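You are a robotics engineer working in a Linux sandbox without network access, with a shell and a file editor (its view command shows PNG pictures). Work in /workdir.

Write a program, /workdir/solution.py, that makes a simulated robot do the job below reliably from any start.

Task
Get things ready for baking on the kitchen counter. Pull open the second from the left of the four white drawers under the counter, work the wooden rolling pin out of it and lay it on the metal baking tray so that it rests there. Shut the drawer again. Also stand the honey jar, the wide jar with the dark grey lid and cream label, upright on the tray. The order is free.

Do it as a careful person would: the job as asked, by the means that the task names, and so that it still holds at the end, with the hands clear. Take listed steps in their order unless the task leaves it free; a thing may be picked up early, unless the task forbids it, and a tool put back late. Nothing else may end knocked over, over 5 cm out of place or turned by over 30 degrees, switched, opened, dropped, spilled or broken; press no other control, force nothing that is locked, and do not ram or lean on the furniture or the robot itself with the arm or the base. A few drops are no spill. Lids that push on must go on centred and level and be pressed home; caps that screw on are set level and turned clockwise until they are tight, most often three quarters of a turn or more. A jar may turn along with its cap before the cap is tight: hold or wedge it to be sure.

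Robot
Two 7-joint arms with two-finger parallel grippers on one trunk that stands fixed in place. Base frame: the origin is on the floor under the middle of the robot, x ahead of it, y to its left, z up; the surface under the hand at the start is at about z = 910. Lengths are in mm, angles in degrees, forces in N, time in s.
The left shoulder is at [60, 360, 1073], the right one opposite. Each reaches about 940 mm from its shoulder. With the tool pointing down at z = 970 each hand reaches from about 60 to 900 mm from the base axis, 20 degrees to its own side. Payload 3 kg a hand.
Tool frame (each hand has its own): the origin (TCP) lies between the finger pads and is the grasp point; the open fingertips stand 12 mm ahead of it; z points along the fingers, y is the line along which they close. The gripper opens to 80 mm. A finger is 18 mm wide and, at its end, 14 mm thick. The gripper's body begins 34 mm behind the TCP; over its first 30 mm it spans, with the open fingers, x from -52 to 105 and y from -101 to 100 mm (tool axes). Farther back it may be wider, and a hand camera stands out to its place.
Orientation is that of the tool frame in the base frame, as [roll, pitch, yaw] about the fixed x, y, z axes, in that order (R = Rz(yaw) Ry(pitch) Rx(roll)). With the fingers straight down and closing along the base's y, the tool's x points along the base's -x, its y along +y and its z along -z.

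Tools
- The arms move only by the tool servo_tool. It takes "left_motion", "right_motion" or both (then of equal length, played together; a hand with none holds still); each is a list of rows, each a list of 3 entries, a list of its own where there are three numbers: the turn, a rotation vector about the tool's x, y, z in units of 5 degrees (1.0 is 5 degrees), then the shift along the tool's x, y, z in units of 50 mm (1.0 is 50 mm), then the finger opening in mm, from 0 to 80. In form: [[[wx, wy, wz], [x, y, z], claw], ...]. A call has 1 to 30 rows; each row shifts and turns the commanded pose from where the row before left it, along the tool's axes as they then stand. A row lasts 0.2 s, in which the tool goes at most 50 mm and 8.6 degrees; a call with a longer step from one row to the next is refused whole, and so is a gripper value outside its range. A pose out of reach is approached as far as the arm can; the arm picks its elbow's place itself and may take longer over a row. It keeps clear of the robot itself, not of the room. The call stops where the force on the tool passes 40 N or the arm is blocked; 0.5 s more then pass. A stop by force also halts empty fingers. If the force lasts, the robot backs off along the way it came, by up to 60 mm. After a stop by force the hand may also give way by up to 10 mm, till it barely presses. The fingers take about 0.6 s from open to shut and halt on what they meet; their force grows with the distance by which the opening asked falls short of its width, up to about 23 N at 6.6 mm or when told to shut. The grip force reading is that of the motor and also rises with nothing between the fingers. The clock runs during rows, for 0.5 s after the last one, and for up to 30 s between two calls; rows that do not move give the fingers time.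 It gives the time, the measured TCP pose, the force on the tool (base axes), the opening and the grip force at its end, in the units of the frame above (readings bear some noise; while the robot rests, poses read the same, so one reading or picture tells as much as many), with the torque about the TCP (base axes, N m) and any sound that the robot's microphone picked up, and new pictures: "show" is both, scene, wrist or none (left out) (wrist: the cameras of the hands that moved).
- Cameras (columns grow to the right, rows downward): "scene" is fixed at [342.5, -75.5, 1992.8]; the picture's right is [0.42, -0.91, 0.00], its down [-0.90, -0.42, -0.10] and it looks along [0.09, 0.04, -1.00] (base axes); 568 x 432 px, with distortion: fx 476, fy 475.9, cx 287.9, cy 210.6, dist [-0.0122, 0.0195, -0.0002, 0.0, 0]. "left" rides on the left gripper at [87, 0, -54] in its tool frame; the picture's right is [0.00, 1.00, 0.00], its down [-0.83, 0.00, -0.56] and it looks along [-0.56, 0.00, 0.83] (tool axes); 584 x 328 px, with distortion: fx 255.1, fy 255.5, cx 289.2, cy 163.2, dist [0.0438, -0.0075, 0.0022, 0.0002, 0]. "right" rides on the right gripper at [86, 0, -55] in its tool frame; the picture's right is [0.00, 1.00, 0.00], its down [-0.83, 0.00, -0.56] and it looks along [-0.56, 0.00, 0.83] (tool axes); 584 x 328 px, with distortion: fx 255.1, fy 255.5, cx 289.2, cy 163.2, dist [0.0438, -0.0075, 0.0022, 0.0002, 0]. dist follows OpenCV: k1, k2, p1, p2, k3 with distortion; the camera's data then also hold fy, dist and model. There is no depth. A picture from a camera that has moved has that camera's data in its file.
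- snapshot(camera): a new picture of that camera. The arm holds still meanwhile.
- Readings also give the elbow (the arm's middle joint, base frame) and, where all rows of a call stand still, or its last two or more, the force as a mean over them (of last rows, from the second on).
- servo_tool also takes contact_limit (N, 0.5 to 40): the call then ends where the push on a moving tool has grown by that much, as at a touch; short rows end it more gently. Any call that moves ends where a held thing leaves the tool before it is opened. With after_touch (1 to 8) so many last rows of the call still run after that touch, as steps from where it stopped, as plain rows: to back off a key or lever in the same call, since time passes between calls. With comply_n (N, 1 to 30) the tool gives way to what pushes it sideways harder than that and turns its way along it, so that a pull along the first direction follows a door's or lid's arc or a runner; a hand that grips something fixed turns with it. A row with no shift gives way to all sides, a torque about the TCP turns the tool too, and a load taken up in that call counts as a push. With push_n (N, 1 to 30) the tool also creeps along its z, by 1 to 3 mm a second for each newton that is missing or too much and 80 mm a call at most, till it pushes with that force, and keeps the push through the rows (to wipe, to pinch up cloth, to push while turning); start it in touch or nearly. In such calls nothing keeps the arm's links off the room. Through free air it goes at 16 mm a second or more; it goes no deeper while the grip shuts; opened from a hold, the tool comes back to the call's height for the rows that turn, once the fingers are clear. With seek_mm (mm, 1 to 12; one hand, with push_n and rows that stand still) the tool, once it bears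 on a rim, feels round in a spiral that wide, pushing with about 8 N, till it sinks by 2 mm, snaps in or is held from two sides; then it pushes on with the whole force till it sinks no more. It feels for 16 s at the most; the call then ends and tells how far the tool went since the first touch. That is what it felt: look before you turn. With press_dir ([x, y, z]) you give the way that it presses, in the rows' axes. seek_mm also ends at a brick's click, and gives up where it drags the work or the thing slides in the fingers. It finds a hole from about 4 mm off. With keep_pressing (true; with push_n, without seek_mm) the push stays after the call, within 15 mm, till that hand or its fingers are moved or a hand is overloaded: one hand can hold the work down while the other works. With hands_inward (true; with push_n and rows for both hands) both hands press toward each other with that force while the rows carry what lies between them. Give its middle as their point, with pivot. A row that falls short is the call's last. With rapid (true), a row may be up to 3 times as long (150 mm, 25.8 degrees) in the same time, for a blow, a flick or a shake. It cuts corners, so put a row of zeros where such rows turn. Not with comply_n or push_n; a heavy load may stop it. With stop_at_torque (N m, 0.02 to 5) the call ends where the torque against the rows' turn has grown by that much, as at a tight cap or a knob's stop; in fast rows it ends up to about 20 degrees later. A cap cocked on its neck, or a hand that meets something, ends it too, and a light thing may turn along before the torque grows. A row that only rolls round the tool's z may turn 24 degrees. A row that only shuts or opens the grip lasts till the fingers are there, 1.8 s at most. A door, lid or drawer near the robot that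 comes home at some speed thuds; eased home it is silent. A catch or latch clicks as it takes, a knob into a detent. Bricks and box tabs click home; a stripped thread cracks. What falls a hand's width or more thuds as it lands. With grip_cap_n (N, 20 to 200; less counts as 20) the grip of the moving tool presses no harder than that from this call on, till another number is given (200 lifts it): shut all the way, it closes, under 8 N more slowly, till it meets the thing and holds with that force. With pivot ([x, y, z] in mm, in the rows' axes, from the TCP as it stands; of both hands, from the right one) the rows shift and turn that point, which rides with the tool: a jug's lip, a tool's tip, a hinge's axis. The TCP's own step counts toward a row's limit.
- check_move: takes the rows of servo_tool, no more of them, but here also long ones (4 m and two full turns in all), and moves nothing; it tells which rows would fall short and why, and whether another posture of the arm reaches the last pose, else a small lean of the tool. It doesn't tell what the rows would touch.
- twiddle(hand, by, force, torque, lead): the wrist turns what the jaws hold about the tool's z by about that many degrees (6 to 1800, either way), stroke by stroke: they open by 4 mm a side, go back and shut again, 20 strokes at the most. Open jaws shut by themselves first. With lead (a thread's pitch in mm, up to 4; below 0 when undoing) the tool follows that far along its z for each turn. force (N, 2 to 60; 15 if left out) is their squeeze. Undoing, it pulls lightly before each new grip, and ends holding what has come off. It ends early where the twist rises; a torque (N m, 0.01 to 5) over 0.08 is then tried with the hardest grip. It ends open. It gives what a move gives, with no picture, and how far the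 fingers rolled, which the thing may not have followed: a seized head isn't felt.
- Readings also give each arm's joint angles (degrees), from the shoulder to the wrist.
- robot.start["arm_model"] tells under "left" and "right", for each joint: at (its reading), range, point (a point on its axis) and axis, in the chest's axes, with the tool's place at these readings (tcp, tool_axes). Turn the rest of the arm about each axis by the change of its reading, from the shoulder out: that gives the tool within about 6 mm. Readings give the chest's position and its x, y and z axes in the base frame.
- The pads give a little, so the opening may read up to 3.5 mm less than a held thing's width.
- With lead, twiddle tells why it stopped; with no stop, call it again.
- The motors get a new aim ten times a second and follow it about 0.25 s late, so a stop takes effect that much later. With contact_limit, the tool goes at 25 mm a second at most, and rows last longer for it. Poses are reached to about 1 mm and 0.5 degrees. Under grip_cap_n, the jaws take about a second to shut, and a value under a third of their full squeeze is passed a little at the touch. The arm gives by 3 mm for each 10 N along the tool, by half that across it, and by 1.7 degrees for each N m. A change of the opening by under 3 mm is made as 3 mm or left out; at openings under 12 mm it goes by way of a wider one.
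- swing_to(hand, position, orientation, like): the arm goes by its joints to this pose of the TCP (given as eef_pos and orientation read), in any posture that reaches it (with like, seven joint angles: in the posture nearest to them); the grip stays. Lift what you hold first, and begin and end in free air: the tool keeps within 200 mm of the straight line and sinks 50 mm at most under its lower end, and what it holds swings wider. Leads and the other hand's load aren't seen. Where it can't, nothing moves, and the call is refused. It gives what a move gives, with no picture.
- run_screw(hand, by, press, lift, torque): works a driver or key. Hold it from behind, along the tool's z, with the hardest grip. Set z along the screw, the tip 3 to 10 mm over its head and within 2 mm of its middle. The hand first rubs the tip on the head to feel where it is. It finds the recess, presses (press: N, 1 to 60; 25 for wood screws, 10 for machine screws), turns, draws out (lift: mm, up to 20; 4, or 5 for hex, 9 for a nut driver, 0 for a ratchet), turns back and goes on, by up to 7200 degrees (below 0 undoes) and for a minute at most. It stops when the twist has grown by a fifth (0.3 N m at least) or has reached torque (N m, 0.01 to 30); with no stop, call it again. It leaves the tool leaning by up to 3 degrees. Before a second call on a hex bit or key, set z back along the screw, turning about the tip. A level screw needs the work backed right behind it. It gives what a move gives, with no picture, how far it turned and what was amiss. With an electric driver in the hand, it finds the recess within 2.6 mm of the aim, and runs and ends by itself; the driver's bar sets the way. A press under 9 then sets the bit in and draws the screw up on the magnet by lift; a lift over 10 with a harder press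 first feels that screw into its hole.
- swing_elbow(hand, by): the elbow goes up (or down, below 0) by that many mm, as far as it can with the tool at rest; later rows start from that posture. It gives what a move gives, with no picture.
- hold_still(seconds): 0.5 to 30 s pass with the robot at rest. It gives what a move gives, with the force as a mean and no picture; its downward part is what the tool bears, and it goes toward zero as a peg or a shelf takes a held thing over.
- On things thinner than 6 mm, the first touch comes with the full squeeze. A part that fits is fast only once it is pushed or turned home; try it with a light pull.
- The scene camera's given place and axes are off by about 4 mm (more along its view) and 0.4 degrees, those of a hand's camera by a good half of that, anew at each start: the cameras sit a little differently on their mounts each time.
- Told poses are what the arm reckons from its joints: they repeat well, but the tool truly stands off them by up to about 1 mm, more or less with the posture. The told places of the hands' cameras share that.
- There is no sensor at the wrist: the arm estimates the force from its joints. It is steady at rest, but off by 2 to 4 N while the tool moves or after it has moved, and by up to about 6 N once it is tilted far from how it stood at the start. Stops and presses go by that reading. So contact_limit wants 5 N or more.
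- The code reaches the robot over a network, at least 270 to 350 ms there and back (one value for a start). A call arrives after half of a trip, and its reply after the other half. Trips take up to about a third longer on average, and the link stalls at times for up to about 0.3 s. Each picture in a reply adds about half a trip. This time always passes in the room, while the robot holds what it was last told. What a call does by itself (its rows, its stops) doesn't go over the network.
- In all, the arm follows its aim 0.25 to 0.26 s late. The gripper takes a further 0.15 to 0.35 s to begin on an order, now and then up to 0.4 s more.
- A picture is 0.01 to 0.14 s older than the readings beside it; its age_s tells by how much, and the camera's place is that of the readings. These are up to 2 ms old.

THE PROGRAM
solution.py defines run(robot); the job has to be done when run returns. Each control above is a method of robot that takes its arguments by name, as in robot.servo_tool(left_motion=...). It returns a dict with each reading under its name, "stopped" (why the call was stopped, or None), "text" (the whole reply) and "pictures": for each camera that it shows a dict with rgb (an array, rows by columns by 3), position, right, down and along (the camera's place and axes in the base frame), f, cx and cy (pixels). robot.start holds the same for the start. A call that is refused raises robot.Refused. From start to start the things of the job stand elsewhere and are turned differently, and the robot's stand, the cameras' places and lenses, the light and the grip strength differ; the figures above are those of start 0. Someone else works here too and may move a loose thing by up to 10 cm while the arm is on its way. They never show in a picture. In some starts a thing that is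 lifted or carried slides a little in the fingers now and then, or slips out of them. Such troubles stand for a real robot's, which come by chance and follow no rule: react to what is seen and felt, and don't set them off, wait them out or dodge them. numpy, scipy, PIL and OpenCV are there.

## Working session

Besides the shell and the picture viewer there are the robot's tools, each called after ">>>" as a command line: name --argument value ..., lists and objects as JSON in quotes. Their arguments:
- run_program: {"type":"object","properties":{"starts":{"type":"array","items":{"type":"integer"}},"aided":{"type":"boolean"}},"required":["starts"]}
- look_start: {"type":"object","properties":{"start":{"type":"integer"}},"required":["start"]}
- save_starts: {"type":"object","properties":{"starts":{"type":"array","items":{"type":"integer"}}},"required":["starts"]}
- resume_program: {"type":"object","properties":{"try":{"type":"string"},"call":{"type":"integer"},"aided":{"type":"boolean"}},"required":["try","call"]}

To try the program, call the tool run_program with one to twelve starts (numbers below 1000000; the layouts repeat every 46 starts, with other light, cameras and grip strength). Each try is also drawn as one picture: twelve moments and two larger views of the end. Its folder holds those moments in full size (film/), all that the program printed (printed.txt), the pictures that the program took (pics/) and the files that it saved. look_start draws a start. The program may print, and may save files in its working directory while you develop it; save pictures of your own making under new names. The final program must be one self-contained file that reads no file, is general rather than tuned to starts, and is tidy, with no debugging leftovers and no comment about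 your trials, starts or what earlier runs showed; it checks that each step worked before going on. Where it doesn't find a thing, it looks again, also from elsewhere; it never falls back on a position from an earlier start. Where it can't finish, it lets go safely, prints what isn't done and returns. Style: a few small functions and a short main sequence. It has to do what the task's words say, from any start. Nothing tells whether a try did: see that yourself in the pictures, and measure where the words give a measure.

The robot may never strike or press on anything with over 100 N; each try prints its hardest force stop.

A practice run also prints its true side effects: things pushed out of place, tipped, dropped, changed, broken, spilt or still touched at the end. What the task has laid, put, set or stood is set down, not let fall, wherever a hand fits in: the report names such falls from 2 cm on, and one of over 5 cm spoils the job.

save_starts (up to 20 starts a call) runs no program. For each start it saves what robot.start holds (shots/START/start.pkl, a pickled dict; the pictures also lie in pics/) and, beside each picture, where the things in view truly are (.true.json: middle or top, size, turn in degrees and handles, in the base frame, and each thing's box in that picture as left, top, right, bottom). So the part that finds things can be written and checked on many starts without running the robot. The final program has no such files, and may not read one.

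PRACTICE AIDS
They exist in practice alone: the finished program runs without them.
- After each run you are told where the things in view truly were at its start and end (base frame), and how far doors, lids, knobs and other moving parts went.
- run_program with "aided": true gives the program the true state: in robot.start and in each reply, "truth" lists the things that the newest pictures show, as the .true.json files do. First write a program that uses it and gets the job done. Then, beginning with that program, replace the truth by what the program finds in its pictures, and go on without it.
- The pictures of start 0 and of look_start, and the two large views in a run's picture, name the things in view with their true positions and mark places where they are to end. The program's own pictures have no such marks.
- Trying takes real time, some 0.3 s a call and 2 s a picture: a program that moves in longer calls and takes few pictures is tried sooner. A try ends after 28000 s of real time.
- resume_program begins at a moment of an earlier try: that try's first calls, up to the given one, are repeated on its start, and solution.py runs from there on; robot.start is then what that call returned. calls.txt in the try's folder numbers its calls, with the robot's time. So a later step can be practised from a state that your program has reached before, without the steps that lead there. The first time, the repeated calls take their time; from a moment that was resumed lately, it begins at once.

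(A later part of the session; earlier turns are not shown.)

```bash
cd /workdir && cmp solution.py sol_040.py && echo final-in-place; f(){ sed -n $2p runs/045_start$1/calls.txt | awk '{printf "%s:%s:%s ",$1,$2,substr($4,1,3)}'; echo; echo; }; f 3010 12,56; f 3006 54,76; f 3009 12,26; f 3013 12,26
```

```text
final-in-place
12:21.2:sna 13:25.6:swi 14:29.0:ser 15:34.2:swi 16:34.5:sna 17:35.2:che 18:38.4:ser 19:38.8:sna 20:43.4:ser 21:45.3:ser 22:48.1:ser 23:50.1:ser 24:51.8:ser 25:54.8:swi 26:58.3:swi 27:61.8:ser 28:62.2:sna 29:64.2:ser 30:64.7:sna 31:66.5:ser 32:66.9:sna 33:71.4:swi 34:74.7:ser 35:79.8:swi 36:80.1:sna 37:80.8:che 38:83.8:ser 39:84.1:sna 40:88.5:ser 41:90.8:ser 42:93.0:ser 43:94.9:ser 44:96.4:ser 45:99.7:swi 46:102.5:swi 47:106.0:ser 48:106.4:sna 49:108.0:ser 50:108.5:sna 51:110.3:ser 52:110.7:sna 53:115.0:swi 54:118.3:ser 55:123.4:swi 56:123.8:sna 

54:125.3:ser 55:125.6:che 56:130.7:ser 57:131.1:sna 58:133.4:ser 59:133.8:sna 60:136.8:ser 61:139.4:ser 62:141.1:ser 63:144.8:ser 64:147.2:ser 65:148.8:ser 66:151.0:ser 67:151.3:sna 68:153.1:ser 69:153.4:sna 70:156.2:ser 71:158.9:ser 72:160.5:ser 73:161.5:ser 74:163.5:ser 75:164.7:ser 76:166.3:ser 

12:18.8:sna 13:23.2:swi 14:26.6:ser 15:31.7:swi 16:32.0:sna 17:32.6:che 18:35.3:ser 19:35.7:sna 20:37.7:ser 21:39.3:ser 22:42.5:swi 23:45.5:swi 24:48.9:ser 25:49.2:sna 26:50.9:ser 

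12:19.9:sna 13:25.2:ser 14:30.3:swi 15:30.7:sna 16:31.2:che 17:33.8:ser 18:34.2:sna 19:36.4:ser 20:37.8:ser 21:42.7:swi 22:46.2:swi 23:49.6:ser 24:50.0:sna 25:51.7:ser 26:52.1:sna 
```

```bash
cd /workdir && cat > solution.py <<'E'
def run(robot):
    r = robot.start
    print(r.get('stopped'), r.get('right_eef_pos'), r.get('right_finger_gap'))
    robot.hold_still(seconds=1)
    robot.snapshot(camera='right')
E
```

```text
(no output)
```

>>> resume_program --try "045_start3010" --call 22

```text
start 3010: the program ran to its end; ended at 51 s after 2 calls; force stops 0; side effects: jar of honey was let fall 4 cm into its place; picture: runs/046_start3010/film.png
truly, at the start (base frame, mm): second counter drawer middle [721.0, 162.0, 731.0], slid to 0.0 (shut 0.0, open 370.0); baking tray middle [732.0, 22.0, 922.0], turned -89.0 degrees; jar of honey middle [895.0, -202.0, 962.0], turned 22.0 degrees; rice cooker lever middle [733.0, -462.0, 974.0], slid to -0.0 (shut 0.0, open 16.0)
truly, at the end (base frame, mm): second counter drawer middle [721.0, 162.0, 731.0], slid to 0.0 (shut 0.0, open 370.0); baking tray middle [732.0, 22.0, 922.0], turned -89.0 degrees; jar of honey middle [876.0, -178.0, 962.0], turned 22.0 degrees; bottle of soy sauce middle [1010.0, -160.0, 1027.0], turned -75.0 degrees; cumin jar middle [930.0, -30.0, 955.0], turned -75.0 degrees; jar of instant coffee middle [1010.0, -50.0, 972.0], turned -75.0 degrees; bottle of vanilla essence middle [950.0, 50.0, 965.0], turned -75.0 degrees; bottle of chilli sauce middle [1040.0, 10.0, 985.0], turned -75.0 degrees; rice cooker pot middle [890.0, -440.0, 1033.0], turned -90.0 degrees; rice cooker middle [884.0, -441.0, 1005.0], turned -82.0 degrees; rice cooker lid middle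 [890.0, -440.0, 1135.0], turned -90.0 degrees; jar of annatto paste middle [1025.0, 80.0, 952.0], turned -75.0 degrees; rice cooker lever middle [733.0, -462.0, 974.0], slid to -0.0 (shut 0.0, open 16.0); third counter drawer middle [721.0, -153.0, 731.0], slid to 0.0 (shut 0.0, open 370.0); tin of peas middle [1020.0, 155.0, 952.0], turned -75.0 degrees
truly, parts that move: second counter drawer slides from 0 (shut) to 370 (open) mm: 0 at the start, 0 to 0 on the way, 0 at the end; rice cooker lever slides from 0 (shut) to 16 (open) mm: -0 at the start, -0 to -0 on the way, -0 at the end; third counter drawer slides from 0 (shut) to 370 (open) mm: 0 at the start, 0 to 0 on the way, 0 at the end; fourth counter drawer slides from 0 (shut) to 370 (open) mm: 0 at the start, 0 to 0 on the way, 0 at the end
stopped in row 10 (right hand): the held thing left the tool; the commanded pose is now the measured one [846.8, -161.2, 1047.4] 0.0
```

>>> resume_program --try "045_start3010" --call 42

```text
start 3010: the program ran to its end; ended at 96 s after 2 calls; force stops 0; side effects: honey is still touched; picture: runs/047_start3010/film.png
truly, at the start (base frame, mm): second counter drawer middle [721.0, 162.0, 731.0], slid to 0.0 (shut 0.0, open 370.0); baking tray middle [732.0, 22.0, 922.0], turned -89.0 degrees; jar of honey middle [895.0, -202.0, 962.0], turned 22.0 degrees; rice cooker lever middle [733.0, -462.0, 974.0], slid to -0.0 (shut 0.0, open 16.0)
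truly, at the end (base frame, mm): second counter drawer middle [721.0, 162.0, 731.0], slid to 0.0 (shut 0.0, open 370.0); baking tray middle [732.0, 22.0, 922.0], turned -89.0 degrees; jar of honey middle [811.0, -151.0, 1004.0], turned 22.0 degrees; cumin jar middle [930.0, -30.0, 955.0], turned -75.0 degrees; bottle of soy sauce middle [1010.0, -160.0, 1027.0], turned -75.0 degrees; jar of instant coffee middle [1010.0, -50.0, 972.0], turned -75.0 degrees; bottle of vanilla essence middle [950.0, 50.0, 965.0], turned -75.0 degrees; bottle of chilli sauce middle [1040.0, 10.0, 985.0], turned -75.0 degrees; rice cooker pot middle [890.0, -440.0, 1033.0], turned -90.0 degrees; rice cooker middle [884.0, -441.0, 1005.0], turned -82.0 degrees; rice cooker lid middle [890.0, -440.0, 1135.0], turned -90.0 degrees; third counter drawer middle [721.0, -153.0, 731.0], slid to 0.0 (shut 0.0, open 370.0); rice cooker lever middle [733.0, -462.0, 974.0], slid to -0.0 (shut 0.0, open 16.0); jar of annatto paste middle [1025.0, 80.0, 952.0], turned -75.0 degrees; tin of peas middle [1020.0, 155.0, 952.0], turned -75.0 degrees
truly, parts that move: second counter drawer slides from 0 (shut) to 370 (open) mm: 0 at the start, 0 to 0 on the way, 0 at the end; rice cooker lever slides from 0 (shut) to 16 (open) mm: -0 at the start, -0 to -0 on the way, -0 at the end; third counter drawer slides from 0 (shut) to 370 (open) mm: 0 at the start, 0 to 0 on the way, 0 at the end; fourth counter drawer slides from 0 (shut) to 370 (open) mm: 0 at the start, 0 to 0 on the way, 0 at the end
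None [810.2, -151.4, 1046.1] 67.3
```

>>> resume_program --try "045_start3006" --call 74

```text
start 3006: the program ran to its end; ended at 166 s after 2 calls; force stops 0; side effects: rolling pin is still touched; picture: runs/048_start3006/film.png
truly, at the start (base frame, mm): second counter drawer middle [721.0, 162.0, 731.0], slid to 0.0 (shut 0.0, open 370.0); baking tray middle [682.0, -10.0, 922.0], turned -14.0 degrees; jar of honey middle [908.0, -173.0, 962.0], turned -3.0 degrees; rice cooker lever middle [733.0, -462.0, 974.0], slid to -0.0 (shut 0.0, open 16.0); rice cooker lid middle [890.0, -440.0, 1135.0], turned -90.0 degrees
truly, at the end (base frame, mm): second counter drawer middle [363.0, 162.0, 731.0], slid to 357.6 (shut 0.0, open 370.0); rolling pin middle [394.0, 163.0, 724.0], turned -89.0 degrees; baking tray middle [682.0, -10.0, 922.0], turned -14.0 degrees; jar of honey middle [761.0, -84.0, 966.0], turned 37.0 degrees; second counter door middle [549.0, 163.0, 355.0], turned to 0.0 degrees (shut 0.0, open 100.0)
truly, parts that move: second counter drawer slides from 0 (shut) to 370 (open) mm: 0 at the start, 0 to 357.6 on the way, 357.6 at the end; rice cooker lever slides from 0 (shut) to 16 (open) mm: -0 at the start, -0 to -0 on the way, -0 at the end; third counter drawer slides from 0 (shut) to 370 (open) mm: 0 at the start, 0 to 0 on the way, 0 at the end; fourth counter drawer slides from 0 (shut) to 370 (open) mm: 0 at the start, 0 to 0 on the way, 0 at the end; first counter drawer slides from 0 (shut) to 370 (open) mm: 0 at the start, 0 to 0 on the way, 0 at the end; second counter door turns from 0 (shut) to 100 (open) degrees: 0 at the start, 0 to 0 on the way, 0 at the end
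stopped in row 7 (right hand): the held thing left the tool; the commanded pose is now the measured one [397.2, 161.7, 758.3] 35.4
```

>>> resume_program --try "045_start3009" --call 21

```text
start 3009: the program ran to its end; ended at 42 s after 2 calls; force stops 0; side effects: none; picture: runs/049_start3009/film.png
truly, at the start (base frame, mm): second counter drawer middle [721.0, 162.0, 731.0], slid to 0.0 (shut 0.0, open 370.0); baking tray middle [638.0, -66.0, 922.0], turned -81.0 degrees; jar of honey middle [879.0, -182.0, 962.0], turned 17.0 degrees; rice cooker lever middle [733.0, -462.0, 974.0], slid to -0.0 (shut 0.0, open 16.0); rice cooker lid middle [890.0, -440.0, 1135.0], turned -90.0 degrees; rice cooker pot middle [890.0, -440.0, 1033.0], turned -90.0 degrees; rice cooker middle [884.0, -441.0, 1005.0], turned -82.0 degrees; cumin jar middle [930.0, -30.0, 955.0], turned -75.0 degrees
truly, at the end (base frame, mm): second counter drawer middle [721.0, 162.0, 731.0], slid to 0.0 (shut 0.0, open 370.0); baking tray middle [638.0, -66.0, 922.0], turned -81.0 degrees; jar of honey middle [885.0, -84.0, 962.0], turned 13.0 degrees; cumin jar middle [930.0, -30.0, 955.0], turned -75.0 degrees; bottle of soy sauce middle [1010.0, -160.0, 1027.0], turned -75.0 degrees; rice cooker lid middle [890.0, -440.0, 1135.0], turned -90.0 degrees; jar of instant coffee middle [1010.0, -50.0, 972.0], turned -75.0 degrees; bottle of vanilla essence middle [950.0, 50.0, 965.0], turned -75.0 degrees; rice cooker pot middle [890.0, -440.0, 1033.0], turned -90.0 degrees; rice cooker lever middle [733.0, -462.0, 974.0], slid to -0.0 (shut 0.0, open 16.0); rice cooker middle [884.0, -441.0, 1005.0], turned -82.0 degrees; bottle of chilli sauce middle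 [1040.0, 10.0, 985.0], turned -75.0 degrees; jar of annatto paste middle [1025.0, 80.0, 952.0], turned -75.0 degrees
truly, parts that move: second counter drawer slides from 0 (shut) to 370 (open) mm: 0 at the start, 0 to 0 on the way, 0 at the end; rice cooker lever slides from 0 (shut) to 16 (open) mm: -0 at the start, -0 to -0 on the way, -0 at the end; third counter drawer slides from 0 (shut) to 370 (open) mm: 0 at the start, 0 to 0 on the way, 0 at the end
None [723.4, -138.1, 1200.5] 80.0
```

>>> resume_program --try "045_start3013" --call 20

```text
start 3013: the program ran to its end; ended at 40 s after 2 calls; force stops 0; side effects: none; picture: runs/050_start3013/film.png
truly, at the start (base frame, mm): second counter drawer middle [771.0, 112.0, 731.0], slid to 0.0 (shut 0.0, open 370.0); baking tray middle [700.0, -64.0, 922.0], turned 121.0 degrees; jar of honey middle [963.0, -169.0, 962.0], turned -11.0 degrees; rice cooker lever middle [783.0, -512.0, 974.0], slid to -0.0 (shut 0.0, open 16.0)
truly, at the end (base frame, mm): second counter drawer middle [771.0, 112.0, 731.0], slid to 0.0 (shut 0.0, open 370.0); baking tray middle [700.0, -64.0, 922.0], turned 121.0 degrees; jar of honey middle [893.0, -232.0, 962.0], turned -12.0 degrees; rice cooker lid middle [940.0, -490.0, 1135.0], turned -90.0 degrees; cumin jar middle [980.0, -80.0, 955.0], turned -75.0 degrees; bottle of soy sauce middle [1060.0, -210.0, 1027.0], turned -75.0 degrees; rice cooker lever middle [783.0, -512.0, 974.0], slid to -0.0 (shut 0.0, open 16.0); rice cooker pot middle [940.0, -490.0, 1033.0], turned -90.0 degrees; rice cooker middle [934.0, -491.0, 1005.0], turned -82.0 degrees; jar of instant coffee middle [1060.0, -100.0, 972.0], turned -75.0 degrees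; bottle of vanilla essence middle [1000.0, 0.0, 965.0], turned -75.0 degrees; bottle of chilli sauce middle [1090.0, -40.0, 985.0], turned -75.0 degrees
truly, parts that move: second counter drawer slides from 0 (shut) to 370 (open) mm: 0 at the start, 0 to 0 on the way, 0 at the end; rice cooker lever slides from 0 (shut) to 16 (open) mm: -0 at the start, -0 to -0 on the way, -0 at the end; third counter drawer slides from 0 (shut) to 370 (open) mm: 0 at the start, 0 to 0 on the way, 0 at the end
None [746.1, -216.5, 1199.2] 79.9
```

```bash
cd /workdir && cp sol_040.py solution.py && cmp solution.py runs/045_start3014/solution.py && echo "final restored" && wc -l solution.py
```

```text
final restored
1040 solution.py
```

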